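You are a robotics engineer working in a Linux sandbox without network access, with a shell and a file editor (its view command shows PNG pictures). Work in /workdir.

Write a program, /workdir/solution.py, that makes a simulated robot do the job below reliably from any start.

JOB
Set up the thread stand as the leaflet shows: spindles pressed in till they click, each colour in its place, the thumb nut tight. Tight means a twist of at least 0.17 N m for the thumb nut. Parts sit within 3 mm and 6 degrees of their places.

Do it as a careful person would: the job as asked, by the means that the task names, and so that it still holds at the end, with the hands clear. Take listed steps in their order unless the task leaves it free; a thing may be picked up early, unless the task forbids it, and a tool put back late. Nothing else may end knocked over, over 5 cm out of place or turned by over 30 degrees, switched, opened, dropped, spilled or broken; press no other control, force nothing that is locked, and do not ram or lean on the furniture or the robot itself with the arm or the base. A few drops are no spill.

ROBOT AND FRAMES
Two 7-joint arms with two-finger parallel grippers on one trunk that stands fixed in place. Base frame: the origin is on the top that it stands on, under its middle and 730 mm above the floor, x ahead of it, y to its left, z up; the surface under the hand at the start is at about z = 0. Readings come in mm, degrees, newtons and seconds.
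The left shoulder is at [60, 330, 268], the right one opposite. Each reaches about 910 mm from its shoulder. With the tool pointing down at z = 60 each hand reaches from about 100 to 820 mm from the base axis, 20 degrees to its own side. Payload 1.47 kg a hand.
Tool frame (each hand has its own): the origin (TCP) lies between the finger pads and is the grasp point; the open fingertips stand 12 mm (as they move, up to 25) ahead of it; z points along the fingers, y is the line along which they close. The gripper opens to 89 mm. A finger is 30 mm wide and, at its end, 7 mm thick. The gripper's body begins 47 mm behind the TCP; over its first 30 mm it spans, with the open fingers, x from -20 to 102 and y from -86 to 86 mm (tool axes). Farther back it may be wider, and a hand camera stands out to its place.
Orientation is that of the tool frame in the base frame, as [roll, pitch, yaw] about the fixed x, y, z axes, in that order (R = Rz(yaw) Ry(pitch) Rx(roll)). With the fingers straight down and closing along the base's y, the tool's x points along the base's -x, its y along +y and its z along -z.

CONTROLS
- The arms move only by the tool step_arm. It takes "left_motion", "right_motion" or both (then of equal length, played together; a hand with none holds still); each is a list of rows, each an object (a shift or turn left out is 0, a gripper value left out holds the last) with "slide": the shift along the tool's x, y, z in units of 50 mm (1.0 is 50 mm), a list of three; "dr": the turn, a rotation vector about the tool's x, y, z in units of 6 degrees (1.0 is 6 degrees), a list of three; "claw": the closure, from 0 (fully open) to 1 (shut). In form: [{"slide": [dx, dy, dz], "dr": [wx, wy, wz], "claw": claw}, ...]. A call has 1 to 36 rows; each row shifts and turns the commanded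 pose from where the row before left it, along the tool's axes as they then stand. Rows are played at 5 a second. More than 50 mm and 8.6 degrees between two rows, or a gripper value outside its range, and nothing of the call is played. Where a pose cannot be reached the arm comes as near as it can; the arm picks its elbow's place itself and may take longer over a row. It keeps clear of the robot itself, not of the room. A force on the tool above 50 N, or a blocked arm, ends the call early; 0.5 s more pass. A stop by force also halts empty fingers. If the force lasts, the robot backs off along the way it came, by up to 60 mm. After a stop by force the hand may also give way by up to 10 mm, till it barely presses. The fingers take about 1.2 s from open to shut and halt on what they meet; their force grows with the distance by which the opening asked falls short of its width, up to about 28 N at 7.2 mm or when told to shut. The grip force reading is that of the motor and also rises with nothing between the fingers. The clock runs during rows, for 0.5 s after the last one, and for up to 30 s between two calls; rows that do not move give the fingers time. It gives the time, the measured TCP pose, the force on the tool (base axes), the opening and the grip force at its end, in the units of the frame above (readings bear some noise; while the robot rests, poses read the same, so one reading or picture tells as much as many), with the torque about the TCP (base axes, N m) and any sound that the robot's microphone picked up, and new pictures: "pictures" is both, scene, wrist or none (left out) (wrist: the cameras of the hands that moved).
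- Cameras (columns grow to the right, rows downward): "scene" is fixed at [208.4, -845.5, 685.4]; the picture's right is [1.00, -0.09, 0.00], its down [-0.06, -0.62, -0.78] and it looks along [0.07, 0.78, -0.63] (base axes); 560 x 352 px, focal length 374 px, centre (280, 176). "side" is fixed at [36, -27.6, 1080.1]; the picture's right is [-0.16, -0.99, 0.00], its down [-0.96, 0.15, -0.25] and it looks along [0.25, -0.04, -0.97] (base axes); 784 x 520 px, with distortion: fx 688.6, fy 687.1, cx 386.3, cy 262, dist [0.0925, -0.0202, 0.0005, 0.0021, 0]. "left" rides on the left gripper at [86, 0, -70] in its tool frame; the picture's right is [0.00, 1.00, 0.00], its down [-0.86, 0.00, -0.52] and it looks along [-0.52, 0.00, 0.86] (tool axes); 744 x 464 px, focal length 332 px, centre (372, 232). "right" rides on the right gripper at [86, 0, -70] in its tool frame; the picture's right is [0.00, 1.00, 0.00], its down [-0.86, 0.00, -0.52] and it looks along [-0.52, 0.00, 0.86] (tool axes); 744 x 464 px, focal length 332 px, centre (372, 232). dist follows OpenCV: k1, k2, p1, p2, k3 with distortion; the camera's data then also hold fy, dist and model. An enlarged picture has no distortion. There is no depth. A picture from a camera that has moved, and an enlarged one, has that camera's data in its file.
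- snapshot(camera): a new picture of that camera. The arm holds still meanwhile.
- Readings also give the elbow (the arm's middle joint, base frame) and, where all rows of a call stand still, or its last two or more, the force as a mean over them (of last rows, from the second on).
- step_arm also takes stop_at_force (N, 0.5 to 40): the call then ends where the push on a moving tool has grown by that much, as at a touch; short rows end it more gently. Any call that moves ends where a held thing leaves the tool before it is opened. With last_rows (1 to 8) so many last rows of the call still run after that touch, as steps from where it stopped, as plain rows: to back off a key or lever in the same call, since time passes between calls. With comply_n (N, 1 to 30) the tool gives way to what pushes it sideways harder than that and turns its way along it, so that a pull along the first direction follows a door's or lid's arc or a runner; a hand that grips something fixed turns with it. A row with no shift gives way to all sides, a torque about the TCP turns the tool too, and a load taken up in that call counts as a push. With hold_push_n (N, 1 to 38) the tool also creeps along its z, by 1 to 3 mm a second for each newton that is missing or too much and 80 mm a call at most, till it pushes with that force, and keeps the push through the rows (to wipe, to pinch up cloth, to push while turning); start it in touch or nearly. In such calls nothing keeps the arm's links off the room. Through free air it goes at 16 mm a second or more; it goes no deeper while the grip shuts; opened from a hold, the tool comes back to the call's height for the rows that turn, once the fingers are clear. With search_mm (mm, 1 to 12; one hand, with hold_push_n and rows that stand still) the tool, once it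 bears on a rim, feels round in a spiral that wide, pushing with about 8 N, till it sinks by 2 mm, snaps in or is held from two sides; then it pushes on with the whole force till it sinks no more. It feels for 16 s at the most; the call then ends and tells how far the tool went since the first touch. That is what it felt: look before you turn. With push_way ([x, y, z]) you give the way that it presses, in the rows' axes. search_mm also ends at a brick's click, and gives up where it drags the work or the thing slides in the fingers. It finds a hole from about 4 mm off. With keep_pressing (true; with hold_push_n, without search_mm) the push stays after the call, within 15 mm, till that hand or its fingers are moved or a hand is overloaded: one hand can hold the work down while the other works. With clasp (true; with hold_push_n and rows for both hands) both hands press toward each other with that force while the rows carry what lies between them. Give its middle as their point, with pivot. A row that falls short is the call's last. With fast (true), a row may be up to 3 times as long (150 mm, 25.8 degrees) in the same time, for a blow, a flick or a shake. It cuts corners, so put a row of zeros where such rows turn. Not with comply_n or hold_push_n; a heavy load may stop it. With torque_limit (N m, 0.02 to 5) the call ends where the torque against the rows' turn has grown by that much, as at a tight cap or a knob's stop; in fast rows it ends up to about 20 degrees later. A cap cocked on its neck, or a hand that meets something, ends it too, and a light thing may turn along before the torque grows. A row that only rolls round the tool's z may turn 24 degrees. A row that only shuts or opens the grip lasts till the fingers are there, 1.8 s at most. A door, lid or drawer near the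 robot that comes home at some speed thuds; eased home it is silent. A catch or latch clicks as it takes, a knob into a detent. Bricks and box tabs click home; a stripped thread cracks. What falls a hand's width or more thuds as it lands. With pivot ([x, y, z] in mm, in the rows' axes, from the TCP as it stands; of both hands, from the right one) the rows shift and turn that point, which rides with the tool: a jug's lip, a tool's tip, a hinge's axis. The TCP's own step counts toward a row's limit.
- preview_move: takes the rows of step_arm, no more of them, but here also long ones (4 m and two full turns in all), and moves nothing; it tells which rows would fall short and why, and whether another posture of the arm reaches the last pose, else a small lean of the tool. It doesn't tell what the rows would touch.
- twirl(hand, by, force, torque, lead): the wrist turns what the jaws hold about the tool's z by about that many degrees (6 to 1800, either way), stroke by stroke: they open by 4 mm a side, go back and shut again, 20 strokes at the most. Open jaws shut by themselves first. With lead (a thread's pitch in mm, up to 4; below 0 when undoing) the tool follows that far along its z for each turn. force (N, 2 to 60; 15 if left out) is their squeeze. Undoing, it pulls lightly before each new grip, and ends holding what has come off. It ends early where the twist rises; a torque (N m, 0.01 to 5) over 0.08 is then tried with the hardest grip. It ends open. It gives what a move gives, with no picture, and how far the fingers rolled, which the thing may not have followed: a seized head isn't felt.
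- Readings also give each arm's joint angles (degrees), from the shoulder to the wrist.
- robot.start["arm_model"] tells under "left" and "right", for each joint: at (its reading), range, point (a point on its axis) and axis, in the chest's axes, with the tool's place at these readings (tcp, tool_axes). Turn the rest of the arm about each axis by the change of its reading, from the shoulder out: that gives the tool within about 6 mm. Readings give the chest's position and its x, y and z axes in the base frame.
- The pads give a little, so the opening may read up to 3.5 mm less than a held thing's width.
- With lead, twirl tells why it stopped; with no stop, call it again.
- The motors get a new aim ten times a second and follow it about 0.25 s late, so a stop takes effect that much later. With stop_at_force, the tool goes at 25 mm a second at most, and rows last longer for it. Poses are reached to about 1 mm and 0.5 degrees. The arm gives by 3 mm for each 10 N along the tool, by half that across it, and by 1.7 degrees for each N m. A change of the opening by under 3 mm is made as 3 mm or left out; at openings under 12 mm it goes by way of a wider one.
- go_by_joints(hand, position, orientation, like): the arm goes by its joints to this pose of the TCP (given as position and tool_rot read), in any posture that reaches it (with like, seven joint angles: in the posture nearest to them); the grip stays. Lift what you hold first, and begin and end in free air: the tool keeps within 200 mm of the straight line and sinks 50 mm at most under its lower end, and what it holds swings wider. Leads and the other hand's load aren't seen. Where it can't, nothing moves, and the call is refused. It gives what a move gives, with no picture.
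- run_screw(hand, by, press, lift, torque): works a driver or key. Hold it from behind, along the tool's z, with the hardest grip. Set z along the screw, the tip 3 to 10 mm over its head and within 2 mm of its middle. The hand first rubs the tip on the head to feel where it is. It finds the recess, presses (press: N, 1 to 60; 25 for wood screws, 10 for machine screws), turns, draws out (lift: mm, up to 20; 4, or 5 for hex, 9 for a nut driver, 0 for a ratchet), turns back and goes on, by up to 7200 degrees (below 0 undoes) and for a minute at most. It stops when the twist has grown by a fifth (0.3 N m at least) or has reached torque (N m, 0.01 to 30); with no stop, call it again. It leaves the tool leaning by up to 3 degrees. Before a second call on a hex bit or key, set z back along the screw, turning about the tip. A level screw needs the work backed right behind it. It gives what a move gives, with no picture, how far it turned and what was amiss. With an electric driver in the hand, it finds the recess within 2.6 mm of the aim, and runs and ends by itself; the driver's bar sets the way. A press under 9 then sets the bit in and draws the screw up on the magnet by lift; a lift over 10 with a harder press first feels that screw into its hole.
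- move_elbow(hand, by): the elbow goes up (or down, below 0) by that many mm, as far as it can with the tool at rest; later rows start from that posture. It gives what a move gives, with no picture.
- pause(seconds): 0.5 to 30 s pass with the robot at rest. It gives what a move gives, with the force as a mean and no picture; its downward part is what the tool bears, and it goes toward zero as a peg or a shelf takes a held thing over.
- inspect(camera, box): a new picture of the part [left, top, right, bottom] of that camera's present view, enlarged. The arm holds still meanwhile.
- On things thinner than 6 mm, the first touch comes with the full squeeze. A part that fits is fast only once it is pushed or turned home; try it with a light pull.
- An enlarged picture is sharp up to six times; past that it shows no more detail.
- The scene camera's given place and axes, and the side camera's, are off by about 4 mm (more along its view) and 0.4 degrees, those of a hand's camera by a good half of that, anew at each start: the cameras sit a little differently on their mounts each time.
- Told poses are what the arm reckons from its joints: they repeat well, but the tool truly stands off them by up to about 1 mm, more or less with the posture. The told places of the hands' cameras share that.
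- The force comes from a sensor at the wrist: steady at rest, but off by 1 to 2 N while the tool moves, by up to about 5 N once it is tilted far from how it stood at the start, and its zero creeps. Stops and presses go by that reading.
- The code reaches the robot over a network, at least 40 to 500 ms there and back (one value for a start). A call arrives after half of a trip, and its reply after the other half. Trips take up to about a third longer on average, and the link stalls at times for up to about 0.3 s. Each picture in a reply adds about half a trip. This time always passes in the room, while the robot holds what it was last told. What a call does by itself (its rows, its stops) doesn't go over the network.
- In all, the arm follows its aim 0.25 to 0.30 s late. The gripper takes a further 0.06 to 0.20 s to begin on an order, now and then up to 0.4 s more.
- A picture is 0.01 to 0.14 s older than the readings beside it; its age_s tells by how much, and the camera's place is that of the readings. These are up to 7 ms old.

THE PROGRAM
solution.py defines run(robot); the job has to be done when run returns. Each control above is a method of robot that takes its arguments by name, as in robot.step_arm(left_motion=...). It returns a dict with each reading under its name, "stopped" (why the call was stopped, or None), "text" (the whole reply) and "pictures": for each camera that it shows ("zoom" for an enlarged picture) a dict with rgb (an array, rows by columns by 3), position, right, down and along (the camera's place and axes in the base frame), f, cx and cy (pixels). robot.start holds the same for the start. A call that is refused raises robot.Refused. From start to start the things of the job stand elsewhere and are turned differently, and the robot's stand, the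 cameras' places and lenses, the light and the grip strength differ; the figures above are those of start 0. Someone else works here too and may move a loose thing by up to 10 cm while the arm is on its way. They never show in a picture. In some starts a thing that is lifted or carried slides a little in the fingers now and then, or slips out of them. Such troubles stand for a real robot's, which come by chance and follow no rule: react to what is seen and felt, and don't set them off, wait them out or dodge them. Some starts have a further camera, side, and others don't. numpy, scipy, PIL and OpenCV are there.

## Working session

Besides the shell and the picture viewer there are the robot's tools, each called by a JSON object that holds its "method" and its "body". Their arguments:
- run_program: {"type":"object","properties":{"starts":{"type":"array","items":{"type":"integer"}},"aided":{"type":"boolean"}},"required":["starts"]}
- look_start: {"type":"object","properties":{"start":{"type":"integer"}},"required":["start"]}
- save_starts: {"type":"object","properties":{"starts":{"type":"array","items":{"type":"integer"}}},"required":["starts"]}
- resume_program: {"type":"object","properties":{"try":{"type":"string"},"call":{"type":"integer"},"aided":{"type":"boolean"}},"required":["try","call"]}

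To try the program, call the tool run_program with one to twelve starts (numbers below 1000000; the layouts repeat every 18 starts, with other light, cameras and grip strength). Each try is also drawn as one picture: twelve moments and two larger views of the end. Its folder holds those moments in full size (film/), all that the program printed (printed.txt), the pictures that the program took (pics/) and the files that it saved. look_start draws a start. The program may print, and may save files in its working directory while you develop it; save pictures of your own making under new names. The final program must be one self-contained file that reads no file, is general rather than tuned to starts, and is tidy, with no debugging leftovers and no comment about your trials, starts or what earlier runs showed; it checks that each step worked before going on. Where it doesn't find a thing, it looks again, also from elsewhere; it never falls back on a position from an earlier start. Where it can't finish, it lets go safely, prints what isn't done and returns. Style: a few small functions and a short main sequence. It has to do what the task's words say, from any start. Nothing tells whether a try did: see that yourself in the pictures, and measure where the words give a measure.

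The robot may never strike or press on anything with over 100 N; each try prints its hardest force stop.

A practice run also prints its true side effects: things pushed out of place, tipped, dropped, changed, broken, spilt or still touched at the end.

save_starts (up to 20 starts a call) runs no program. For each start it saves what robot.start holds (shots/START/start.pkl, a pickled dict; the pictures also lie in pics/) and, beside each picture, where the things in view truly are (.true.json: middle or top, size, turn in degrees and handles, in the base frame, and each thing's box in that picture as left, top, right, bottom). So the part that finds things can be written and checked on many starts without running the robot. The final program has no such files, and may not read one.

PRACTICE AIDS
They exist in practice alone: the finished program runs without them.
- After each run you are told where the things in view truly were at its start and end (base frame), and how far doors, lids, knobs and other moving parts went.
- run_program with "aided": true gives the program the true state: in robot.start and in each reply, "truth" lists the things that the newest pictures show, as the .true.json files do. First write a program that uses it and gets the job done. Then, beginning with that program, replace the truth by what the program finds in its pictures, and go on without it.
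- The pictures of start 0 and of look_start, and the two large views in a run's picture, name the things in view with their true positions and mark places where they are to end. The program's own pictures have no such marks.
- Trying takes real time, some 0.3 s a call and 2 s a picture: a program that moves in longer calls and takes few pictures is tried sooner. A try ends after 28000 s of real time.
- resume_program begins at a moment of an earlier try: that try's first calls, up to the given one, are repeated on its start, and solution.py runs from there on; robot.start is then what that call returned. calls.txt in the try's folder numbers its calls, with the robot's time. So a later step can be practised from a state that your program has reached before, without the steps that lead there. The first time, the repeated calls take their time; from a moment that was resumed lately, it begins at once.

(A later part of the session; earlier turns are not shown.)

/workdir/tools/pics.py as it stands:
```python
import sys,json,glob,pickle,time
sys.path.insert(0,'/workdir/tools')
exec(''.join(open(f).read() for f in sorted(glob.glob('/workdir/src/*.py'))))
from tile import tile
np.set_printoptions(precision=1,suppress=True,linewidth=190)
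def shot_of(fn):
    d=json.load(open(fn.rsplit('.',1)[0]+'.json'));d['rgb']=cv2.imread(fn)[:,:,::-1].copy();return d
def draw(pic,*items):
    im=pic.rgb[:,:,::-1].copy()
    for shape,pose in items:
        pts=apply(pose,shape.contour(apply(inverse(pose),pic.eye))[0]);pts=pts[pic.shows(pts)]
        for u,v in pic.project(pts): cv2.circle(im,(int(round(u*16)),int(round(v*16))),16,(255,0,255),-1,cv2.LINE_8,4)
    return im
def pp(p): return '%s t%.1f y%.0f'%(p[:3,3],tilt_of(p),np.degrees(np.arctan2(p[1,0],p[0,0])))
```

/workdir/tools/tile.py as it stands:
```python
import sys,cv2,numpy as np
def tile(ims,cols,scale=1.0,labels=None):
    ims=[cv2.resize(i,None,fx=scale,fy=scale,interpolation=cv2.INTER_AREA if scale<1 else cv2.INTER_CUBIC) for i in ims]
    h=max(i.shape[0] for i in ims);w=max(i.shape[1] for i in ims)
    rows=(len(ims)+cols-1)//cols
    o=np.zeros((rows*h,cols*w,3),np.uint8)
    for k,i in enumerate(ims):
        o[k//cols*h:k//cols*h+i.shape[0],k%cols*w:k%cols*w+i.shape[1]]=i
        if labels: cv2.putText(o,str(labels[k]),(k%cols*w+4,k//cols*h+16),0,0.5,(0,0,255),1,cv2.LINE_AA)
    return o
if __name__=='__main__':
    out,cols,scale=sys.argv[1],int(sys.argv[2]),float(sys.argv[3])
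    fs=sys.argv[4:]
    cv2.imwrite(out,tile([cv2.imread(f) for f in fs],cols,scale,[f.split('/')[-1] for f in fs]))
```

```bash
cd /workdir && cat src/60_room.py src/70_finder.py
```

```text
# ------------------------------------------------------------------ keeping clear

TRAVEL_GAP = 12.0
LIFT = 45.0


class Room:
    """What the arms have to keep clear of: the things on the table, the walls and each other."""

    def __init__(self, hands, things):
        self.hands, self.things = hands, things
        self.fixtures = [(TABLE, np.eye(4)), (TRUNK, np.eye(4))]
        self.fixtures += [(COLUMN, shift(*hand.chain.shoulder[:2])) for hand in hands]
        self.limits = np.array([max(hand.pose[0, 3] for hand in hands) + 160, hands[0].chain.shoulder[1] + 145])

    def other(self, hand):
        return self.hands[hand is self.hands[0]]

    def update(self, thing, pose):
        """Notes a thing's pose, and that of the parts which are stuck in it."""
        for part in self.things:
            if part.base is thing:
                self.update(part, pose @ inverse(thing.pose) @ part.pose)
        thing.pose, thing.hint = pose, None

    def floor(self, points):
        """The height of the table, the boards or the stand under the points, leaving out what is near an edge."""
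        heights = np.zeros(len(points))
        for thing in self.things:
            if thing.pose is not None and thing.kind in (STANDS, RACKS, TRAYS):
                flat = apply(inverse(thing.pose), points) * (X + Y)
                for solid in thing.shape.solids:
                    over = (flat @ solid.normals[:-2].T - solid.offsets[:-2]).max(1) < -3
                    heights[over] = PLATE_TOP if solid is STAND.solids[0] else solid.most[2]
        return heights

    def obstacles(self, but=()):
        held = [hand.load for hand in self.hands]
        return [(thing.shape, thing.pose) for thing in self.things
                if thing.pose is not None and thing not in held and thing not in but]

    def gap(self, shape, pose, but=()):
        return min(gap_between(shape, pose, *other) for other in self.fixtures + self.obstacles(but))

    def is_clear(self, shape, pose, gap, but=()):
        near_first = sorted(self.fixtures + self.obstacles(but), key=lambda other: norm((other[1] - pose)[:2, 3]))
        return all(gap_between(shape, pose, *other) > gap for other in near_first)

    def hidden_share(self, points, eye, but):
        """The share of the points that other parts hide from the eye."""
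        hidden = np.zeros(len(points), bool)
        for thing in self.things:
            if thing.pose is not None and thing.host and thing is not but:
                hidden |= thing.shape.hides(apply(inverse(thing.pose), eye), apply(inverse(thing.pose), points))
        return hidden.mean()

    def arm_gap(self, hand, joints, parked=False):
        """How near an arm's links come to anything, and its gripper to the walls and the other arm."""
        other = self.other(hand)
        other_joints = other.park_joints if parked else other.joints
        (centres, radii), (other_centres, other_radii) = hand.chain.balls(joints), other.chain.balls(other_joints)
        gripper, tool, other_tool = hand_shape(OPEN), hand.chain.forward(joints)[2], other.chain.forward(other_joints)[2]
        obstacles = self.fixtures[:2] + self.obstacles() + [(gripper, other_tool)]
        reach = np.vstack([centres + radii[:, None], apply(tool, gripper.corners)])[:, :2].max(0)
        return min((self.limits - reach).min(),
                   (norm(centres[:, None] - other_centres) - radii[:, None] - other_radii).min(),
                   gripper.gap_to(apply(inverse(tool), other_centres), other_radii),
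                   gripper.gap_to(apply(inverse(tool), centres[:2]), radii[:2]),
                   gap_between(gripper, tool, gripper, other_tool),
                   *[shape.gap_to(apply(inverse(pose), centres), radii) for shape, pose in obstacles])

    def posture(self, hand, *poses, like=0.0, parked=False):
        """Joint angles for the first pose, in a posture that reaches all the poses and keeps clear; or None."""
        for swivel in sorted(SWIVELS, key=lambda angle: abs(angle - like)):
            postures = []
            for pose in poses:
                joints = hand.chain.solve(pose, swivel)
                if joints is None or self.arm_gap(hand, joints, parked) < TRAVEL_GAP:
                    break
                postures.append(joints)
            else:
                if np.ptp(postures, axis=0).max() < 60:
                    return postures[0]
        return None

    def gap_at(self, hand, joints):
        tool = hand.chain.forward(joints)[2]
        load = self.gap(hand.load.shape, tool @ hand.load_pose) if hand.load else FAR
        return min(load, self.gap(hand_shape(round(hand.opening)), tool), self.arm_gap(hand, joints))

    def sweep_is_clear(self, hand, start, end, gap, lag):
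        """Whether a move by joints keeps the gap; within lag steps of a tight start or end it need only be no tighter."""
        length = norm((hand.chain.forward(end)[2] - hand.chain.forward(start)[2])[:3, 3])
        count = int(max(length / 15, np.abs(end - start).max() / 8)) + 2
        first, last = self.gap_at(hand, start), self.gap_at(hand, end)
        return all(self.gap_at(hand, start + (end - start) * k / count)
                   >= min(gap, first + 2 * max(k - lag, -1), last + 2 * max(count - k - lag, -1)) for k in range(1, count))

    def routes(self, hand, pose, joints):
        """Lists of (pose, joints) that lead to a goal, ever higher above the table."""
        def raised(tool, like, height):
            tool = nudged(tool, Z * (height - tool[2, 3]))
            return tool, self.posture(hand, tool, like=like[2])

        goal = (pose, joints)
        yield [goal]
        for height in max(pose[2, 3], hand.pose[2, 3]) + np.array([5, 45, 90, 150, 220]):
            up, over = raised(hand.pose, hand.joints, height), raised(pose, joints, height)
            middle = raised(hand.park, np.zeros(3), height)
            for route in ([up], [over], [up, over], [middle], [up, middle], [middle, over], [up, middle, over]):
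                if all(stop is not None and self.gap_at(hand, stop) >= TRAVEL_GAP for _, stop in route):
                    yield route + [goal]

    def travel(self, hand, pose, joints=None):
        """Takes a hand through free air to a pose."""
        joints = self.posture(hand, pose) if joints is None else joints
        if joints is None:
            raise NoWay(f'the {hand.name} hand cannot reach {pose[:3, 3].round()}')
        for gap, lag in ((TRAVEL_GAP, 2), (3, 2), (3, 9)):
            for route in self.routes(hand, pose, joints):
                stops = [hand.joints] + [stop for _, stop in route]
                if all(self.sweep_is_clear(hand, a, b, gap, lag) for a, b in zip(stops, stops[1:])):
                    for stop in route:
                        hand.swing_to(*stop)
                    return
        raise NoWay(f'the {hand.name} hand has no free way to {pose[:3, 3].round()}')

    def lift(self, hand):
        """Lifts a load that has just been gripped: straight up where there is room, else back along the fingers."""
        stops = [nudged(hand.aim, up * Z) for up in np.linspace(LIFT, 5, 5)]
        roomy = all(self.is_clear(hand_shape(round(hand.opening)), stop, 0) for stop in stops)
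        upright = roomy and self.posture(hand, *stops, like=hand.joints[2]) is not None
        hand.slide(LIFT * (Z if upright else -hand.aim[:3, 2]), pace=8)

    def choose_park(self, hand):
        """Moves a hand's waiting place as far outward as the walls allow."""
        about = shift(*hand.chain.shoulder)
        for angle in (35, 25, 15, 8):
            pose = about @ turn(angle * np.sign(about[1, 3]) * Z) @ inverse(about) @ nudged(hand.park, 50 * Z)
            joints = self.posture(hand, pose)
            if joints is not None:
                hand.park, hand.park_joints = pose, joints
                return

    def park(self, hand):
        if norm((hand.pose - hand.park)[:3, 3]) > 5:
            self.travel(hand, hand.park)

    def hand_for(self, point):
        """The hand that gets to a point best; the other one gets out of its way."""
        hand = min(self.hands, key=lambda hand: norm(hand.chain.shoulder - point) + 0.5 * norm(hand.pose[:3, 3] - point))
        self.park(self.other(hand))
        return hand


# ------------------------------------------------------------------ finding things

AGREES = 0.55
SIDES = ((-90, 0), (90, 0), (0, 0))
TABLE_TILES = [np.array([x, y, BOARD_TOP]) for x in (130, 290, 450) for y in range(-540, 451, 165)]


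def colour_share(picture, thing, pose):
    skin = apply(pose, thing.shape.skin(apply(inverse(pose), picture.eye)))
    skin = skin[picture.shows(skin)]
    return picture.sample(picture.colours[thing.colour], picture.project(skin)).sum() / max(len(skin), 4) if len(skin) else 0


def fit_thing(pictures, thing, guess, loose=False):
    """A thing's pose near the guess and how well it agrees with the pictures, which it does not if its colour is missing."""
    if thing.host is None:
        pose, agreement = fit_edges(pictures, thing.shape, guess, LOOSE if loose else (4, 4, 1, 0.1, 0.1, 2), in_view=0.3)
    elif thing.is_rod and tilt_of(guess) % 170 < 10:
        foot = min(thing.kind.alike(guess), key=lambda pose: pose[2, 3])
        pose, agreement = fit_edges(pictures, thing.shape, guess, (2, 2, 0.7, 0.7, 0.7, 3), foot, in_view=0.4)
    else:
        spread = (4, 4, 4, 8, 8, 4) if loose else (2.5, 2.5, 1, *[60 / thing.shape.radius] * 2, 3)
        pose, agreement = fit_edges(pictures, thing.shape, guess, spread, in_view=0.6)
    coloured = thing.is_rod or max(colour_share(picture, thing, pose) for picture in pictures) > 0.4
    return pose, agreement * coloured


class Finder:
    """Keeps the things' poses up to date from the hand cameras' pictures."""

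    def __init__(self, room):
        self.room = room

    def screens(self, but):
        return [(thing.shape, thing.pose) for thing in self.room.things
                if not (thing.lost or thing is but or thing.base and thing.base.lost)] + self.room.fixtures[1:]

    def look(self, hand, points=None, border=8.0, at=None):
        """A picture in which all that is known counts as a screen, save the thing looked at."""
        return hand.look(points, border, self.screens(at))

    def view(self, hand, point, side=0, pitch=0, distance=290):
        """Aims a hand's camera at a point, from about that side of the line from the shoulder. Tells whether it could."""
        heading = np.degrees(np.arctan2(*(point - hand.chain.shoulder)[1::-1]))
        for aside, farther, less in product((0, -25, 25), (0, 50, 110), (0, 15, -25, 30, -50)):
            tool = tool_turn(heading + side + aside, pitch - less)
            tool[:3, 3] = point - apply(tool @ hand.mount, Z * (distance + farther))
            if self.room.gap(hand_shape(OPEN), tool) > 2 * TRAVEL_GAP:
                with suppress(NoWay):
                    self.room.travel(hand, tool)
                    if not hand.load:
                        hand.set_opening(OPEN)
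                    return True
        return False

    def circle(self, hand, thing, pose, sides):
        """Pictures of a thing at a pose, from each (side, pitch) that can be reached."""
        return [self.look(hand, apply(pose, thing.shape.corners), 15, at=thing)
                for side in sides if self.view(hand, apply(pose, thing.shape.middle), *side)]

    def calibrate(self, hand, stand):
        """Finds how the camera truly sits on the hand, from views of the stand."""
        self.room.park(self.room.other(hand))
        pictures = self.circle(hand, stand, stand.pose, ((-100, 0), (0, 25), (20, -15), (100, 0)))
        if len(pictures) < 2 or min(fit_edges([picture], stand.shape, stand.pose, LOOSE)[1] for picture in pictures) < 0.5:
            raise stand.doubt('is not where it was')
        offset, stand.pose = fit_mount(pictures, stand.shape, stand.pose)
        hand.mount = hand.mount @ offset

    def settled(self, thing, pose, eye, most):
        """The pose moved along the line of sight until the thing rests on what is under it, if that is within most."""
        shape = thing.shape
        if thing.host is None:
            return nudged(pose, (eye - pose[:3, 3]) * pose[2, 3] / (pose[2, 3] - eye[2]), swing(pose[:3, 2], Z))
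        if thing.is_rod and tilt_of(pose) % 170 < 10:
            return pose
        if np.radians(tilt_of(pose)) * np.ptp(shape.corners[:, 0]) < 3:
            pose = nudged(pose @ shift(*shape.middle), rotation_vector=swing(pose[:3, 2], Z)) @ shift(*-shape.middle)
        for _ in range(3):
            points, sight = apply(pose, shape.feelers), apply(pose, shape.middle) - eye
            drop = (points[:, 2] - self.room.floor(points)).min()
            if abs(drop) < most:
                pose = nudged(pose, -sight * drop / min(sight[2], -0.5 * norm(sight)))
        return pose

    def confirm(self, hand, thing, *guesses):
        """Takes a thing as found if a new picture shows it close to one of the guesses."""
        picture = self.look(hand, np.vstack([apply(guess, thing.shape.corners) for guess in guesses]), at=thing)
        pose, agreement = best(fit_thing([picture], thing, guess) for guess in guesses)
        if agreement > AGREES:
            self.room.update(thing, self.settled(thing, pose, picture.eye, 3))
        return agreement > AGREES

    def check_others(self, hand, but):
        """Raises a Setback if something that should be in plain view is not there."""
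        picture = self.look(hand)
        for thing in self.room.things:
            if not (thing.lost or thing.base or thing is but) and norm(thing.middle - picture.eye) < 350:
                picture.screens = self.screens(thing)
                if picture.shows(picture.contour(thing.shape, thing.pose)[0]).mean() > 0.6:
                    if fit_edges([picture], thing.shape, thing.pose, (3, 3, 1, 1, 1, 1))[1] < 0.25:
                        raise thing.doubt('is not where it was')

    def candidates(self, hand, picture, thing, centre, half_width):
        """Looks closely at the likeliest places of a thing in a square of the table. Gives (pose, agreement) pairs."""
        tried, step = [], thing.kind.step
        for guess, score in search(picture, thing, centre, half_width, step):
            spot = apply(guess, thing.shape.middle)
            if score > 0.4 and len(tried) < 3 and all(norm(spot - other) > min(thing.shape.radius, 40) for other in tried):
                tried.append(spot)
                close = self.look(hand, apply(guess, thing.shape.corners), 6 * step)
                guesses = [guess] + [pose for pose, _ in search(close, thing, spot, 5 * step, step / 2)[:3]]
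                pose, agreement = best(fit_thing([close], thing, self.settled(thing, guess, close.eye, FAR), loose=True)
                                       for guess in guesses)
                yield self.settled(thing, pose, close.eye, FAR), agreement

    def scan(self, hand, centre, half_width, things):
        """Seeks the lost ones of the things in a square of the table, from where the hand is."""
        for thing in (thing for thing in things if thing.lost):
            picture = self.look(hand, centre + grid(half_width, half_width), 0)
            for pose, agreement in self.candidates(hand, picture, thing, centre, half_width):
                if agreement > AGREES:
                    self.room.update(thing, pose)
                    break

    def verify(self, hand, thing, guess):
        """Takes a thing as found if pictures from several sides all show it at one pose near the guess."""
        pictures = [self.look(hand, apply(guess, thing.shape.corners), 15)] + self.circle(hand, thing, guess, SIDES)
        sight = unit(apply(guess, thing.shape.middle) - pictures[0].eye)
        pose, agreement = best(fit_thing(pictures, thing, nudged(guess, depth * sight), loose=True)
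                               for depth in (0, -12, 12)[:1 if thing.host is None else 3])
        if agreement > AGREES:
            self.room.update(thing, self.settled(thing, pose, apply(pose, thing.shape.middle) + 300 * Z, 3))
        return agreement > AGREES

    def seek(self, thing):
        """Looks for a lost thing where it should be, then all over the table and from several sides."""
        near = apply(thing.hint, thing.shape.middle) * (X + Y) + BOARD_TOP * Z
        hand = self.room.hand_for(near)
        for side in SIDES[::-1] if thing.pose is not None else ():
            if self.view(hand, thing.middle, *side) and self.confirm(hand, thing, thing.pose, thing.hint):
                return
        tiles = sorted(TABLE_TILES, key=lambda tile: norm(tile - near))
        for side, tile in [*product((0, 80, -80), [near]), *product((0, -80), tiles[:6]), *product((20, 90), tiles)]:
            hand = self.room.hand_for(tile)
            if self.view(hand, tile, side):
                fits = list(self.candidates(hand, self.look(hand, tile + grid(130, 130), 0), thing, tile, 130))
                if fits and best(fits)[1] > 0.5 and self.verify(hand, thing, best(fits)[0]):
                    return
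        raise GiveUp(f'the {thing.name} is nowhere to be seen')
```

```bash
cd /workdir && cat src/80_planner.py src/90_job.py
```

```text
# ------------------------------------------------------------------ choosing a grip

ROOMY, TIGHT = 6.0, 0.8
REST_ENTRY = 24.0
REPEAT_COSTS = np.array([0, 1, 6, np.inf])


@dataclass
class Stance:
    """A way to take or leave a part: the part's pose, the tool's path to it, the joints at that path's start, and a cost."""
    part: Thing
    hand: Hand
    grip: Grip
    pose: np.ndarray
    path: list
    joints: np.ndarray
    cost: float


def standoff(part, grip):
    """How far the tool stands back from a grip when its fingers are well clear of the part."""
    points = apply(inverse(grip.tool), part.shape.feelers)
    return 50 - points[np.abs(points[:, 0]) < 40, 2].min()


def slant_costs(hand, tools):
    """A cost for each tool pose that grows as it leans and as the wrist is twisted."""
    outward, facing = unit((tools[:, :3, 3] - hand.chain.shoulder) * (X + Y)), unit(np.cross(Z, tools[:, :3, 1]))
    lean, twist = (np.degrees(np.arccos(np.clip(cosine, -1, 1))) for cosine in (-tools[:, 2, 2], (outward * facing).sum(1)))
    return np.where(lean < 100, 0.025 * lean + 0.005 * twist, np.inf)


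class Planner:
    """Chooses the hand, the grip and the arm's posture for the moves that bring one part to its place."""

    def __init__(self, room, wanted):
        self.room, self.wanted = room, wanted
        self.tried = []

    def repeat_costs(self, hand, tools):
        """A cost for each tool pose that grows with how often one like it has been tried."""
        counts = np.zeros(len(tools), int)
        for stance in self.tried:
            change = tools - stance.pose @ stance.grip.tool
            counts += (stance.hand is hand) & (norm(change[:, :3, 3]) < 15) & (norm(change[:, :3, :3]).max(1) < 0.3)
        return REPEAT_COSTS[np.minimum(counts, 3)]

    def stance(self, hand, part, grip, poses, height=None, budget=100.0, but=()):
        """The handiest of a part's poses for taking it or, given a height to come down from, for leaving it; or None."""
        room, shape, but, choice = self.room, hand_shape(grip.width, grip.width + PLAY), [part, *but], None
        tools = poses @ grip.tool
        costs = slant_costs(hand, tools) + self.repeat_costs(hand, tools)
        costs[(tools[:, 2, :3] @ shape.corners.T).min(1) + tools[:, 2, 3] < TIGHT] = np.inf
        costs[norm((tools[:, :3, 3] - room.other(hand).chain.shoulder)[:, :2]) < 130] = np.inf
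        for cost, pose, tool in sorted(zip(costs, poses, tools), key=lambda option: option[0]):
            if cost >= budget:
                break
            if not (hand.chain.may_reach(tool) and room.is_clear(shape, tool, TIGHT, but)):
                continue
            if height is None:
                path = [tool @ shift(z=-back) for back in np.linspace(standoff(part, grip), 5, 4)]
            else:
                top = max(height + HOVER, standoff(part, grip))
                path = [nudged(tool, up * Z) for up in (height + HOVER, *np.linspace(top, 5, 5))]
            gap = min(ROOMY, *[room.gap(shape, stop, but) for stop in path])
            hidden = room.hidden_share(apply(pose, some(part.shape.feelers, 40)), (path[0] @ hand.mount)[:3, 3], part)
            cost += 8 / max(gap, 0.01) - 8 / ROOMY + 4 * hidden
            joints = room.posture(hand, path[0], tool, parked=True) if cost < budget and gap > TIGHT else None
            if joints is not None:
                choice, budget = Stance(part, hand, grip, pose, path + [tool], joints, cost), cost - 0.3
        return choice

    def move(self, part, grips, goals, height, but):
        """The handiest stance for taking a part so that it can be left at one of the goals; or None."""
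        starts, options = part.kind.alike(part.pose), []
        for hand, grip in product(self.room.hands, grips):
            fixed = grip.cost + 0.003 * abs(part.middle[1] - hand.chain.shoulder[1])
            options.append((fixed, *[slant_costs(hand, poses @ grip.tool).min() for poses in (starts, goals)], hand, grip))
        choice, budget = None, 100.0
        for fixed, least_take, least_leave, hand, grip in sorted(options, key=lambda option: sum(option[:3])):
            if fixed + least_take + least_leave >= budget:
                break
            take = self.stance(hand, part, grip, starts, None, budget - fixed - least_leave, but)
            leave = take and self.stance(hand, part, grip, goals, height, budget - fixed - take.cost, but)
            if leave:
                choice, budget = replace(take, path=take.path + leave.path), fixed + take.cost + leave.cost - 0.5
        return choice

    def free_spots(self, part):
        """A few level, bare spots near a part that a hand pointing down can reach, out of the wanted part's way."""
        room, spots = self.room, []
        radius = min(part.shape.corners[:, 0].max() if part.kind.topples else part.shape.radius, 50)
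        ring = Shape(drum(1, 60, radius + 22, count=12), spacing=10)
        for spot in sorted(grid(660, 30), key=lambda spot: norm(spot - part.middle)):
            handy = min(norm((spot - hand.chain.shoulder)[:2]) for hand in room.hands) > 230
            inside = (spot[:2] > (120, room.limits[1] - 1090)).all() and (spot[:2] < room.limits - (150, 110)).all()
            aside = part is self.wanted or norm(spot - [self.wanted.middle, self.wanted.place[:3, 3]]).min() > 200
            if handy and inside and aside and len(spots) < 4 and all(norm(spot - other) > 80 for other in spots):
                floor = room.floor(ring.feelers + spot)
                if np.ptp(floor) == 0 and floor[0] <= BOARD_TOP and room.is_clear(ring, shift(*spot + floor[0] * Z), 0, [part]):
                    spots.append(spot + floor[0] * Z)
        return spots

    def rest_stops(self, part):
        """Sets of poses in which to put a part down for a better grip: standing if it can, else lying."""
        kind, spots = part.kind, self.free_spots(part)
        for tilts in ((0, kind.topples, -kind.topples), (90, -90))[not kind.topples:]:
            poses = [kind.resting(turn(yaw * Z) @ turn(tilt * Y), spot)
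                     for spot, tilt, yaw in product(spots, tilts, range(0, 360, 30))]
            poses = [pose for pose in poses if self.room.is_clear(part.shape, nudged(pose, 11 * Z), 10, [part])]
            if poses:
                yield np.array(poses)

    def any_move(self, part, but=()):
        """How to take a part so that it can go to its place, if it is the wanted one, or else to a rest stop; or None."""
        kind = part.kind
        fitting = [grip for grip in kind.grips if part is self.wanted and kind.can_be_fitted(self.room.hands[0], grip)]
        take = self.move(part, fitting, kind.alike(part.place), kind.entry, but)
        for goals in () if take else self.rest_stops(part):
            take = take or self.move(part, kind.grips, goals, REST_ENTRY, but)
        return take

    def next_take(self, part, waiting=()):
        """How to take a part or, where others are in the way of that, one of those; or None."""
        loose = [thing for thing in self.room.things if thing.host and not thing.base and thing not in (part, *waiting)]
        take = self.any_move(part)
        ideal = None if take else self.any_move(part, but=loose)
        for other in loose if ideal else ():
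            gripper = hand_shape(ideal.grip.width + PLAY)
            if not take and min(gap_between(gripper, stop, other.shape, other.pose) for stop in ideal.path) < ROOMY:
                take = self.next_take(other, (part, *waiting))
        return take


# ------------------------------------------------------------------ the job

SETBACKS = 20
CLICK_FORCES = (14, 27, 40)
NUT_TORQUE = 0.23
IN_HAND = ((1, 0.8, 1.5, 0.5, 1, 0.3), (3, 0.8, 4, 0.5, 8, 0.3), (3, 0.8, 12, 2, 8, 0.3))


def is_in_place(part):
    """Whether a part is in its place; a rod may still have to be pressed home."""
    offset, slack = part.offset, part.kind.entry - 4 if part.is_rod else 3
    twist = tilt_of(offset) if part.kind.turns == ROUND else norm(turn_of(offset))
    return norm(offset[:2, 3]) < 3 and abs(offset[2, 3]) < slack and twist < 6


def lower(hand, height, pace, force):
    """Lowers the load to a height over its place. Tells whether it got there without meeting anything."""
    part = hand.load
    return part.height < height or not hand.slide((height - part.height) * part.place[:3, 2], pace, stop_at_force=force)


def find_mouth(hand, depth):
    """Feels the load's way onto or into its host, to that depth at least."""
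    part, entry = hand.load, hand.load.kind.entry
    hand.slide(apply(part.place, (entry + 3) * Z) - (part.pose - hand.pose + hand.aim)[:3, 3], pace=3, stop_at_force=4)
    if not any(lower(hand, entry - 7, 1, force) or part.height < entry - depth for force in (3.5, 6, 6)):
        hand.play([{}] * 2, hold_push_n=4, search_mm=3, push_way=(-Z @ hand.aim[:3, :3]).tolist())
    if part.height > entry - depth:
        hand.slide((entry + HOVER - part.height) * Z, pace=5)
        raise Setback(f'the {part.name} did not slide home')


def insert(hand):
    find_mouth(hand, 4.5)
    if lower(hand, 12, 4, 6) or lower(hand, 12, 3, 6):
        lower(hand, max(6 - hand.grip.fingertips, -5), 1, 4)


def screw_on(hand):
    """Sets the nut on its stud and turns it; if it binds early, it is started anew. Tells whether it got tight."""
    find_mouth(hand, 2)
    start, turned = hand.pose, 0
    for _ in range(8):
        rolled, stopped = hand.twirl(1800, torque=NUT_TORQUE)
        turned += rolled
        sunk = min(turned / 360 * THREAD_PITCH, THREAD_LENGTH)
        if 'rose to the torque' in (stopped or ''):
            if sunk > THREAD_LENGTH / 2:
                return True
            hand.twirl(-max(turned, 10))
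            turned = sunk = 0
        hand.slide((start - hand.aim)[:3, 3] - sunk * Z, pace=2, stop_at_force=4)
    return False


class Job:
    """The steps of the job."""

    def __init__(self, robot):
        self.link = Link(robot)
        self.hands = [Hand(self.link, 'left'), Hand(self.link, 'right')]
        self.stand, self.leaflet = Thing('stand', STANDS, 'green'), Thing('leaflet', LEAFLETS, 'green')
        self.boards = [Thing('rack', RACKS, 'wood'), Thing('tray', TRAYS, 'wood')]
        self.parts = parts_in_order(self.stand)
        self.room = Room(self.hands, [self.leaflet, self.stand, *self.boards, *self.parts])
        self.finder, self.planner = Finder(self.room), None

    def persist(self, step, *arguments):
        """Repeats a step until it tells that it is done. Before each try, what is lost is sought."""
        for _ in range(SETBACKS):
            try:
                for thing in self.room.things:
                    if thing.hint is not None:
                        self.finder.seek(thing)
                if step(*arguments):
                    return
            except Setback as setback:
                print(f'Trying again: {setback}.')
        raise GiveUp('too many tries have failed')

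    def survey(self):
        """Finds all the things, and the walls behind the leaflet and beside the rack."""
        room, rack = self.room, self.boards[0]
        for hand in self.hands[::-1]:
            hand.slide(max((hand.park - hand.pose)[2, 3], 0) * Z)
            room.park(hand)
            hand.grey = table_grey(hand.look().rgb)
        self.find_large_things()
        room.limits = np.array([self.leaflet.pose[0, 3] + 195, max(room.limits[1], rack.pose[1, 3] + 285)])
        for rod, at in zip((part for part in self.parts if part.is_rod), (*RACK_SPINDLES, RACK_MAST)):
            rod.pose, rod.base = rack.pose @ shift(*at, BOARD_TOP), rack
        for hand in self.hands:
            room.choose_park(hand)
        for hand, board in zip(self.hands, self.boards):
            self.persist(self.find_parts, hand, board)

    def find_large_things(self):
        for yaw, (hand, board) in product((0, 30, -30), list(zip(self.hands, self.boards))[::-1]):
            for pitch, centre, things in ((35, 550 * X, [self.leaflet]),
                                          (0, 330 * X + 0.6 * hand.park[1, 3] * Y, [self.stand, board])):
                if any(thing.lost for thing in things):
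                    hand.glide(nudged(hand.park, rotation_vector=yaw * Z) @ turn(pitch * Y))
                    self.finder.scan(hand, centre, 250, things)
        for thing in (self.leaflet, self.stand, *self.boards):
            if thing.lost:
                raise GiveUp(f'the {thing.name} is nowhere to be seen')

    def find_parts(self, hand, board):
        kinds = (HOLDERS, NUTS) if board.kind is RACKS else (BOBBINS, CONES, BARS)
        parts = [part for part in self.parts[::-1] if part.kind in kinds and part.lost]
        self.finder.calibrate(hand, self.stand)
        for side, pitch, distance in ((0, 12, 420), (70, 0, 330), (-70, 0, 330)):
            if any(part.lost for part in parts) and self.finder.view(hand, board.middle, side, pitch, distance):
                if not self.finder.confirm(hand, board, board.pose) and side == 0:
                    raise board.doubt('is not where it was')
                self.finder.scan(hand, board.middle, 190, parts)
        for part in parts:
            part.hint = board.pose if part.lost else None
        return True

    def approach(self, stance):
        self.planner.tried.append(stance)
        self.room.park(self.room.other(stance.hand))
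        self.room.travel(stance.hand, stance.path[0], stance.joints)

    def take(self, stance):
        part, hand, grip = stance.part, stance.hand, stance.grip
        back = standoff(part, grip)
        hand.set_opening(grip.width + PLAY)
        self.approach(stance)
        self.finder.check_others(hand, but=part)
        if not self.finder.confirm(hand, part, stance.pose):
            raise part.doubt('is not where it was')
        tool = part.pose @ grip.tool
        hand.glide(tool @ shift(z=15 - back))
        if not hand.feel_to(tool):
            hand.glide(tool @ shift(z=-back))
            raise part.doubt('could not be reached: the fingers met something')
        hand.set_opening(0)
        if abs(hand.opening - grip.width) > 4.5:
            hand.set_opening(max(hand.opening, grip.width) + PLAY)
            hand.glide(tool @ shift(z=-back))
            raise part.doubt('is not between the fingers')
        hand.load, hand.load_pose, hand.load_home, part.base = part, inverse(hand.pose) @ part.pose, part.pose, None
        hand.load_pose[1, 3], self.link.clicked = 0, False
        self.room.lift(hand)

    def measure_load(self, hand, picture):
        part, tool = hand.load, picture.camera @ inverse(hand.mount)
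        for _ in range(3):
            fits = [fit_edges([picture], part.shape, tool @ hand.load_pose, spread, tool @ shift(z=15)) for spread in IN_HAND]
            pose, agreement = best((pose, agreement - 0.07 * rank) for rank, (pose, agreement) in enumerate(fits))
            hand.load_pose = inverse(tool) @ pose
            if agreement > 0.65:
                break
        part.pose = hand.pose @ hand.load_pose

    def measure_hosts(self, hand, close):
        for host in dict.fromkeys((self.stand, hand.load.host)):
            pictures = [close, self.finder.look(hand, host.corners, at=host)]
            close.screens = pictures[1].screens
            spread = (2, 2, 0.5, 0.1, 0.1, 1) if host is self.stand else (0.5, 0.5, 0.3, 0.5, 0.5, 1)
            pose, agreement = fit_edges(pictures, host.shape, host.pose, spread, host.pose)
            if agreement > 0.45:
                self.room.update(host, pose)
            elif host is self.stand:
                raise host.doubt('is not where it was')

    def hover(self, hand, stance):
        """Holds the load in line with its place, as a picture of both shows them."""
        def tool_over(height):
            return part.place @ shift(z=part.kind.entry + height) @ inverse(hand.load_pose)

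        part = hand.load
        hand.load_pose = hand.load_pose @ inverse(stance.pose) @ part.place
        planned = tool_over(HOVER)
        self.approach(stance)
        if part.kind.peek:
            hand.slide(part.place[:3, :2] @ part.kind.peek)
        mouth = apply(part.place, grid(22, 22) + part.kind.entry * Z)
        close = self.finder.look(hand, np.vstack([part.corners, mouth]), 5, at=part)
        self.measure_load(hand, close)
        self.measure_hosts(hand, close)
        if norm((tool_over(HOVER) - planned)[:3, 3]) > 4 or norm(turn_of(inverse(planned) @ tool_over(HOVER))) > 4:
            raise Setback(f'the {part.name} has shifted in the fingers')
        hand.glide(tool_over(9), pace=5)

    def let_go(self, hand, height):
        """Opens the fingers, lifts them clear of the part and of its host, and looks whether the part has stayed."""
        up = max(height + HOVER, standoff(hand.load, hand.grip))
        part = hand.release()
        hand.slide(up * Z, pace=12)
        if not self.finder.confirm(hand, part, part.pose, part.hint):
            raise part.doubt('is not where it was left')

    def put_down(self, hand):
        """Leaves the load on a free spot or, failing that, where it came from."""
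        part = hand.load
        for goals in (*self.planner.rest_stops(part), part.kind.alike(hand.load_home)):
            stance = self.planner.stance(hand, part, hand.grip, goals, REST_ENTRY)
            if stance:
                self.approach(stance)
                hand.glide(stance.path[-1], pace=2, stop_at_force=4)
                hand.load_home = part.righted
                return self.let_go(hand, 0)
        raise GiveUp(f'there is no room to put the {part.name} down')

    def put_straight_down(self, hand):
        hand.slide(-hand.load.corners[:, 2].min() * Z, pace=3, stop_at_force=4)
        self.let_go(hand, 0)

    def leave(self, hand):
        """Puts the load in its place or, where this grip does not allow that, down for another grip."""
        part, kind, grip = hand.load, hand.load.kind, hand.grip
        wanted = part is self.planner.wanted and kind.can_be_fitted(hand, grip)
        stance = wanted and self.planner.stance(hand, part, grip, kind.alike(part.place), kind.entry)
        if not stance:
            return self.put_down(hand)
        self.hover(hand, stance)
        if kind is NUTS:
            part.done = screw_on(hand)
            hand.load_pose = inverse(hand.pose) @ part.place
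        else:
            insert(hand)
        self.let_go(hand, kind.entry)
        if kind is NUTS and not part.done:
            raise GiveUp(f'the {part.name} does not get tight')

    def press_home(self, rod):
        """Presses on a rod's top with shut fingers: a spindle till it clicks, the mast till it stands on the bottom."""
        press = Grip(shift(*2 * rod.shape.middle + tip_reach(0) * Z) @ DOWN, 0)
        hand = min(self.hands, key=lambda hand: norm(hand.pose[:3, 3] - rod.middle))
        stance = self.planner.stance(hand, rod, press, rod.kind.alike(rod.pose), 0)
        if not stance:
            hand = self.room.other(hand)
            stance = self.planner.stance(hand, rod, press, rod.kind.alike(rod.pose), 0)
        if not stance:
            raise GiveUp(f'no hand can press the {rod.name} home')
        hand.set_opening(0)
        self.approach(stance)
        for force in CLICK_FORCES if rod.kind is SPINDLES else (5,):
            touched = hand.slide(-(HOVER + rod.kind.entry) * Z, pace=1.5, stop_at_force=force)
            height = (hand.pose - rod.place @ press.tool)[2, 3]
            if self.link.clicked or not touched:
                break
        hand.slide((HOVER + rod.kind.entry - height) * Z)
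        if abs(height) > 2.5:
            raise rod.doubt('is not at its depth')

    def advance(self, part):
        """Brings a part a step nearer to its place. Tells whether it is there."""
        if not (part.done or any(hand.load for hand in self.hands) or is_in_place(part)):
            stance = self.planner.next_take(part)
            if not stance:
                self.planner.tried.clear()
                raise part.doubt('is out of reach')
            self.take(stance)
        for hand in self.hands:
            if hand.load:
                self.leave(hand)
        if is_in_place(part):
            if part.is_rod:
                self.press_home(part)
            part.pose, part.base, part.done = part.place, part.host, True
        return part.done

    def fit(self, part):
        self.planner = Planner(self.room, part)
        self.persist(self.advance, part)

    def withdraw(self):
        """Puts down what is still held and takes the hands clear."""
        for hand, step in product(self.hands, (self.put_down, self.put_down, self.put_straight_down)):
            with suppress(Setback, GiveUp):
                if hand.load:
                    step(hand)
        for hand in self.hands * 2:
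            with suppress(Setback):
                self.room.park(hand)


def run(robot):
    job = Job(robot)
    try:
        job.survey()
        for part in job.parts:
            job.fit(part)
        print('The thread stand is set up.')
    except (Setback, GiveUp) as reason:
        print(f'Giving up: {reason}. Not fitted: {", ".join(part.name for part in job.parts if not part.done)}.')
    job.withdraw()
```

```bash
cd /workdir && cat dev/debug.py; cat tools/plan.py; cat tools/drops.py; cat tools/rep.sh; cat tools/offline.py
```

```text
# ================= DEBUG (dev builds only)
import time as _t,pickle as _pk,traceback as _tb,builtins as _b
np.set_printoptions(precision=1,suppress=True,linewidth=190)
_f=open('log.txt','w');_N=[0];_T=[0];_NAME={}
def _log(*a): _f.write('%6.1f '%_T[0]+' '.join(('%.2f'%x if isinstance(x,(float,np.floating)) else str(x)) for x in a)+'\n');_f.flush()
def print(*a):
    _log('PRINT',*a)
def _pp(p): return '%s t%.1f y%.0f'%(p[:3,3],tilt_of(p),np.degrees(np.arctan2(p[1,0],p[0,0])))
def _wrap(owner,name):
    def deco(w):
        f=getattr(owner,name) if owner else globals()[name]
        g=lambda *a,**k:w(f,*a,**k)
        setattr(owner,name,g) if owner else globals().__setitem__(name,g)
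    return deco
_TR=[]
def _err(thing):
    key={'cone':'thread cone','stand':'stand base','rack':'board','tray':'board'}.get(thing.name.split()[-1],thing.name.split()[-1])
    c=[t for t in _TR if t['name'].endswith(key)]
    if not c or thing.pose is None or thing.kind is LEAFLETS: return ''
    t=min(c,key=lambda t:norm(thing.middle-t['centre']));e=thing.middle-t['centre']
    return '%s %s tilt %s'%('ERR' if norm(e)>3.5 else 'err',e,t.get('tilt'))
_SKIP=('time:','left_','right_','chest','stops so far')
@_wrap(Link,'call')
def _(f,s,c,**k):
    r=f(s,c,**k)
    if r.get('truth') and r.get('pictures'): _TR[:]=r['truth']['things'] if isinstance(r['truth'],dict) else r['truth']
    if 'time' in r:
        _T[0]=r['time'];h=k.get('hand') or ('left' if 'left_motion' in k else 'right')
        extra=[l for l in r['text'].split('\n') if l and not l.startswith(_SKIP) and 'joints allow' not in l and 'head pan' not in l]
        if c!='pause' or len(extra)>1:
            rows=k.get(h+'_motion',[])
            _log('  ',c,h,len(rows),{a:b for a,b in k.items() if a not in('hand','position','orientation','like') and 'motion' not in a} or '',np.array(r[h+'_position']),'F',np.array(r[h+'_force']),'T',r[h+'_wrist_torque'],'o',r[h+'_opening'],np.round(k['like']) if 'like' in k else '',' | '.join(extra).replace('the force on the tool changed by as much as was asked','FORCE').split('; the commanded')[0])
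    return r
def _overlay(pic,shape,pose,fn):
    im=pic.rgb[:,:,::-1].copy()
    pts,_=shape.contour(apply(inverse(pose),pic.eye));pts=apply(pose,pts);pts=pts[pic.shows(pts)]
    for u,v in pic.project(pts): cv2.circle(im,(int(round(u*16)),int(round(v*16))),16,(255,0,255),-1,cv2.LINE_8,4)
    cv2.imwrite(fn,im,[cv2.IMWRITE_JPEG_QUALITY,85])
for _k,_v in list(globals().items()):
    if isinstance(_v,Shape): _NAME[id(_v)]=_k
import sys as _sys
@_wrap(None,'fit_edges')
def _(f,pics,shape,guess,*a,**k):
    t=_t.process_time();pose,ag=f(pics,shape,guess,*a,**k)
    fr=_sys._getframe(2);who=[]
    while fr and len(who)<1:
        if fr.f_code.co_name not in('fit_thing','best','<genexpr>','<listcomp>'): who.append(fr.f_code.co_name)
        fr=fr.f_back
    if who[0] in('fit_mount',) or who[0]=='check_others' and ag>.4: return pose,ag
    _N[0]+=1;n=_NAME.get(id(shape),'x')
    for i,p in enumerate(pics): _overlay(p,shape,pose,'f%03d_%s_%d.jpg'%(_N[0],n,i))
    _log('  fit',_N[0],who[0],n,'ag',ag,_pp(pose),'moved',apply(pose,shape.middle)-apply(guess,shape.middle),'turned',turn_of(pose@inverse(guess)),'%.1fs'%(_t.process_time()-t))
    return pose,ag
for _n in('confirm','verify'):
    @_wrap(Finder,_n)
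    def _(f,s,hand,thing,*a,_n=_n,**k):
        r=f(s,hand,thing,*a,**k);_log(' '+_n,thing.name,r,_pp(thing.pose) if r else '',_err(thing),*(['offset',_pp(thing.offset)] if r and thing.host and norm(thing.offset[:2,3])<20 else []));return r
@_wrap(Finder,'scan')
def _(f,s,hand,c,w,things):
    T=[t for t in things if t.lost];f(s,hand,c,w,things)
    for t in T:_log(' scan',t.name,'LOST' if t.lost else _pp(t.pose),_err(t))
@_wrap(None,'lower')
def _(f,hand,*a):
    r=f(hand,*a);_log(' lower',hand.load.name,a,r,hand.load.offset[:3,3]);return r
@_wrap(None,'search')
def _(f,pic,thing,c,hw,*a,**k):
    t=_t.process_time();r=f(pic,thing,c,hw,*a,**k)
    if hw>60:_log('  search',thing.name,c,'%.1fs'%(_t.process_time()-t),*([r[0][1],_pp(r[0][0])] if r else []))
    return r
@_wrap(None,'fit_mount')
def _(f,*a,**k):
    r=f(*a,**k);_log(' mount',len(a[0]),r[0][:3,3],turn_of(r[0]).round(2).tolist(),_pp(r[1]));return r
@_wrap(Planner,'move')
def _(f,pl,part,grips,goals,height,but):
    t=_t.process_time();p=f(pl,part,grips,goals,height,but)
    if grips:_log('PLAN',part.name,'rest' if height==REST_ENTRY else 'place','ideal' if but else '',_pp(part.pose),'%.1fs'%(_t.process_time()-t),*([p.hand.name,'pitch %.0f'%np.degrees(np.arctan2(p.grip.tool[2,0],-p.grip.tool[2,2])),inverse(p.grip.tool)[:3,3],'w',p.grip.width,'costs',p.grip.cost,p.cost,np.round(p.joints)] if p else ['NONE']))
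    return p
_JOB=[];_ST=[]
def _state(tag):
    s=_JOB[0];T=s.room.things
    _ST.append(dict(tag=tag,time=_T[0],readings={k:v for k,v in s.link.readings.items() if k not in('pictures','truth')},limits=s.room.limits,
        things=[{k:(T.index(v) if isinstance(v,Thing) else v) for k,v in vars(t).items() if k not in('kind','host')} for t in T],
        hands=[dict(mount=h.mount,grey=h.grey,load_pose=h.load_pose,aim=h.aim,load=T.index(h.load) if h.load else None) for h in s.hands]))
    _pk.dump(dict(start={k:v for k,v in s.link.robot.start.items() if k not in('pictures','truth')},states=_ST),open('states.pkl','wb'))
@_wrap(Job,'__init__')
def _(f,s,r):
    f(s,r);_JOB.append(s)
for _o,_n in ((Job,'take'),(Job,'leave'),(Finder,'seek')):
    @_wrap(_o,_n)
    def _(f,*a,_n=_n,**k):
        _state(_n);return f(*a,**k)
@_wrap(None,'run')
def _(f,robot):
    try: f(robot)
    except Exception: _log(_tb.format_exc());_b.print(_tb.format_exc().split('\n')[-2])
    _log('END cpu',_t.process_time())
exec(open('/workdir/tools/offline.py').read())
def sim(run,only=None):
    job=offline(run,0);print('==',run)
    for part in job.parts:
        pl=Planner(job.room,part)
        for n in range(6):
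            t=time.time();s=pl.next_take(part)
            if not s: print(part.name,'IMPOSSIBLE',pp(part.pose),'%.0fs'%(time.time()-t),flush=True);break
            p,k=s.part,s.part.kind
            l=p is part and k.can_be_fitted(s.grip) and pl.stance(s.hand,p,s.grip,k.alike(p.place),k.entry)
            home=bool(l)
            for goals in () if l else pl.rest_stops(p): l=l or pl.stance(s.hand,p,s.grip,goals,0)
            if not home or n or s.cost+l.cost+s.grip.cost>5 or time.time()-t>10:
                print(part.name,':',p.name,s.hand.name,'pitch %.0f'%np.degrees(np.arctan2(s.grip.tool[2,0],-s.grip.tool[2,2])),inverse(s.grip.tool)[[0,2],3],'c %.1f %.1f %.1f'%(s.grip.cost,s.cost,l.cost),s.joints[[2,3]].round(),'HOME' if home else pp(l.pose),'%.0fs'%(time.time()-t),flush=True)
            if home: break
            p.pose=l.pose
            if tilt_of(p.pose)<45: p.pose=p.righted
        part.pose,part.base,part.done=part.place,part.host,True
if __name__=='__main__':
    for r in sys.argv[1:]: sim(r)
# usage: drops.py RUN NAME TILT COUNT : plan for a part lying at random spots
exec(open('/workdir/tools/offline.py').read())
run,name,tilt,count=sys.argv[1],sys.argv[2],float(sys.argv[3]),int(sys.argv[4])
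D=pickle.load(open(f'/workdir/runs/{run}/states.pkl','rb'))
st=[s for s in D['states'] if s['tag']=='leave' and any(h['load'] is not None and s['things'][h['load']]['name']==name for h in s['hands'])][0]
job=offline(run,st['time']);_restore(job,st)
for h in job.hands:
    if h.load: home=h.load.pose
    h.load=None
rng=np.random.default_rng(0)
part=[p for p in job.parts if p.name==name][0];part.base=None;out=[]
for k in range(count):
    while 1:
        u=rng.uniform();spot=home[:3,3]*u+(1-u)*part.place[:3,3]+rng.normal(size=3)*60;spot[2]=job.room.floor(spot[None])[0]
        part.pose=part.kind.resting(turn(rng.uniform(0,360)*Z)@turn(tilt*X),spot)
        if job.room.is_clear(part.shape,nudged(part.pose,2*Z),1,[part]):break
    t=time.time();pl=Planner(job.room,part);s=pl.next_take(part)
    if not s: print('  NONE',pp(part.pose),part.middle,'%.0fs'%(time.time()-t),[(o.name,round(g)) for o in job.room.things if o is not part for g in [gap_between(part.shape,nudged(part.pose,0*Z),Shape(*o.shape.solids[1:]) if o.kind in (RACKS,TRAYS) and spot[2]>0 else o.shape,o.pose)] if g<25])
    else: out.append(('P' if norm((s.path[-1]@inverse(s.grip.tool)-part.place)[:2,3])<2 else 'r' if s.part is part else 'o')+str(round(np.degrees(np.arctan2(s.grip.tool[2,0],-s.grip.tool[2,2])))))
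print(run,name,' '.join(out))
#!/bin/sh
for d in /workdir/runs/$1_start*; do echo "== ${d##*/}"; grep -E "PRINT|END|Error|True.*ERR|scan.*ERR|leant|thud|search_mm|above 50|blocked|hardest press" $d/log.txt | grep -vE "(scan|confirm) (rack|tray|stand)|is set up" | sed -E "s/PRINT (Trying again: )?//; s/\{'hold_push_n.*\}/SEARCH/; s/ F \[.* o [0-9.]+//; s/Not fitted: ([a-z ]*).*/\1/; s/ +/ /g" | cut -c1-${3:-130} | uniq -f1 -c | sed -E 's/^ +1 //; s/^ +/x/' | head -${2:-16}; done
exec(open('/workdir/tools/pics.py').read());exec(open('/workdir/dev/restore.py').read())
class FakeRobot:
    class Refused(Exception): pass
    def __init__(s,run,start): s.run,s.start=run,start
    def snapshot(s,camera): return {'text':'','pictures':{camera:shot_of(f'/workdir/runs/{s.run}/pics/000_{camera}.png')}}
def offline(run,t):
    D=pickle.load(open(f'/workdir/runs/{run}/states.pkl','rb'))
    st=min(D['states'],key=lambda s:abs(s['time']-t))
    job=Job(FakeRobot(run,D['start']));_restore(job,st);job.link.readings=st['readings'];return job
```

```bash
cd /workdir && sed -i 's/k.can_be_fitted(s.grip)/k.can_be_fitted(s.hand,s.grip)/; s/s.grip,goals,0)/s.grip,goals,REST_ENTRY)/' tools/plan.py && cat tools/pics.py | head -20 && (timeout 560 python tools/plan.py 019_start61 019_start63 019_start70 019_start50 > /tmp/p1.txt 2>&1 & timeout 560 python tools/plan.py 019_start69 019_start71 019_start58 019_start0 > /tmp/p2.txt 2>&1; wait; cat /tmp/p1.txt /tmp/p2.txt)
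```

```text
import sys,json,glob,pickle,time
sys.path.insert(0,'/workdir/tools')
exec(''.join(open(f).read() for f in sorted(glob.glob('/workdir/src/*.py'))))
from tile import tile
np.set_printoptions(precision=1,suppress=True,linewidth=190)
def shot_of(fn):
    d=json.load(open(fn.rsplit('.',1)[0]+'.json'));d['rgb']=cv2.imread(fn)[:,:,::-1].copy();return d
def draw(pic,*items):
    im=pic.rgb[:,:,::-1].copy()
    for shape,pose in items:
        pts=apply(pose,shape.contour(apply(inverse(pose),pic.eye))[0]);pts=pts[pic.shows(pts)]
        for u,v in pic.project(pts): cv2.circle(im,(int(round(u*16)),int(round(v*16))),16,(255,0,255),-1,cv2.LINE_8,4)
    return im
def pp(p): return '%s t%.1f y%.0f'%(p[:3,3],tilt_of(p),np.degrees(np.arctan2(p[1,0],p[0,0])))
== 019_start61
blue bobbin : red cone right pitch 0 [-10.   79.4] c 0.8 0.0 0.0 [  0. 171.] [ 180. -570.    0.] t0.0 y-60 10s
blue bobbin : blue bobbin right pitch 90 [-16.5  22.6] c 1.2 9.3 1.6 [-55. 143.] [ 357.1 -208.3    6. ] t35.0 y-30 3s
blue bobbin : blue bobbin right pitch 0 [ 0.  30.6] c 1.3 0.0 0.3 [  0. 159.] HOME 0s
left cone holder : left cone holder left pitch -135 [12.   4.4] c 0.7 1.5 1.2 [  0. 156.] [218.5 135.3  25.1] t90.0 y-60 4s
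left cone holder : left cone holder right pitch 90 [-26.   16.7] c 0.4 0.2 1.8 [  0. 118.] [330.  143.6  14.4] t22.0 y90 5s
left cone holder : left cone holder left pitch 0 [ 0.  42.8] c 0.5 0.0 0.5 [  0. 156.] HOME 1s
right cone holder : right cone holder right pitch 0 [ 0.  42.8] c 0.5 0.0 0.5 [ 30. 101.] HOME 11s
yellow cone : yellow cone right pitch -45 [21.8 50.8] c 1.4 0.9 0.8 [  0. 159.] [ 308.1 -330.    13.2] t12.0 y0 3s
yellow cone : yellow cone right pitch 0 [ 0.  76.3] c 0.3 0.0 0.3 [  0. 167.] HOME 0s
guide bar : guide bar right pitch 0 [-25.   26.3] c 9.0 0.5 0.4 [  0. 153.] HOME 0s
== 019_start63
red bobbin : red bobbin right pitch -30 [10.5 28.7] c 2.1 4.8 0.2 [  0. 171.] [ 302.9 -511.7    6. ] t35.0 y-30 8s
red bobbin : red bobbin right pitch 0 [ 0.  30.6] c 1.3 0.0 0.3 [  0. 162.] HOME 1s
blue bobbin : blue bobbin right pitch -30 [16.8 30.8] c 2.6 2.3 1.1 [  0. 169.] HOME 2s
red cone : red cone right pitch -15 [15.5 74.2] c 0.3 0.4 0.7 [  0. 160.] HOME 12s
guide bar : guide bar right pitch 0 [-25.   26.3] c 9.0 0.5 0.3 [  0. 155.] HOME 0s
== 019_start70
blue bobbin : blue bobbin right pitch 90 [-16.5  22.6] c 1.2 1.1 1.7 [  0. 171.] [ 297.1 -118.3    6. ] t35.0 y-30 4s
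blue bobbin : blue bobbin right pitch 0 [ 0.  30.6] c 1.3 0.2 0.3 [  0. 160.] HOME 0s
guide bar : guide bar right pitch 0 [-25.   26.3] c 9.0 0.5 0.2 [  0. 145.] HOME 0s
== 019_start50
blue bobbin : red cone right pitch 0 [ 0.  76.3] c 0.3 0.0 0.0 [  0. 166.] [ 330. -180.    0.] t0.0 y30 13s
blue bobbin : yellow cone right pitch -15 [15.5 74.2] c 0.3 0.4 0.1 [  0. 165.] [ 397.  -544.1    5.2] t12.0 y-30 17s
blue bobbin : blue bobbin right pitch -30 [16.8 30.8] c 2.6 0.8 1.1 [  0. 166.] HOME 1s
guide bar : guide bar right pitch 0 [-25.   26.3] c 9.0 0.5 0.1 [  0. 152.] HOME 0s
== 019_start69
guide bar : guide bar right pitch 0 [-25.   26.3] c 9.0 0.4 0.3 [  0. 145.] HOME 0s
== 019_start71
red cone : red cone right pitch -15 [15.5 74.2] c 0.3 0.4 0.7 [  0. 161.] HOME 11s
blue cone : blue cone right pitch -15 [15.5 74.2] c 0.3 0.4 1.0 [  0. 161.] HOME 10s
guide bar : guide bar right pitch 0 [-25.   26.3] c 9.0 0.5 0.3 [  0. 162.] HOME 0s
thumb nut : thumb nut left pitch -30 [ 1.5 35.1] c 1.7 1.9 0.3 [  0. 170.] [302.8 208.4  10.5] t18.0 y-30 3s
thumb nut : thumb nut left pitch 0 [ 0.  34.1] c 0.7 0.0 0.1 [  0. 167.] HOME 0s
== 019_start58
blue bobbin : blue bobbin right pitch 15 [-9.5 31.8] c 2.2 0.9 0.9 [  0. 175.] HOME 15s
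blue cone : blue cone right pitch -15 [15.5 74.2] c 0.3 0.4 0.7 [  0. 161.] HOME 10s
guide bar : guide bar right pitch 0 [-25.   26.3] c 9.0 0.4 0.0 [  0. 155.] HOME 0s
== 019_start0
blue bobbin : blue bobbin right pitch 0 [-12.   29.6] c 2.5 0.1 0.6 [  0. 175.] HOME 10s
guide bar : guide bar right pitch 0 [-25.   26.3] c 9.0 0.4 0.2 [  0. 149.] HOME 0s
```

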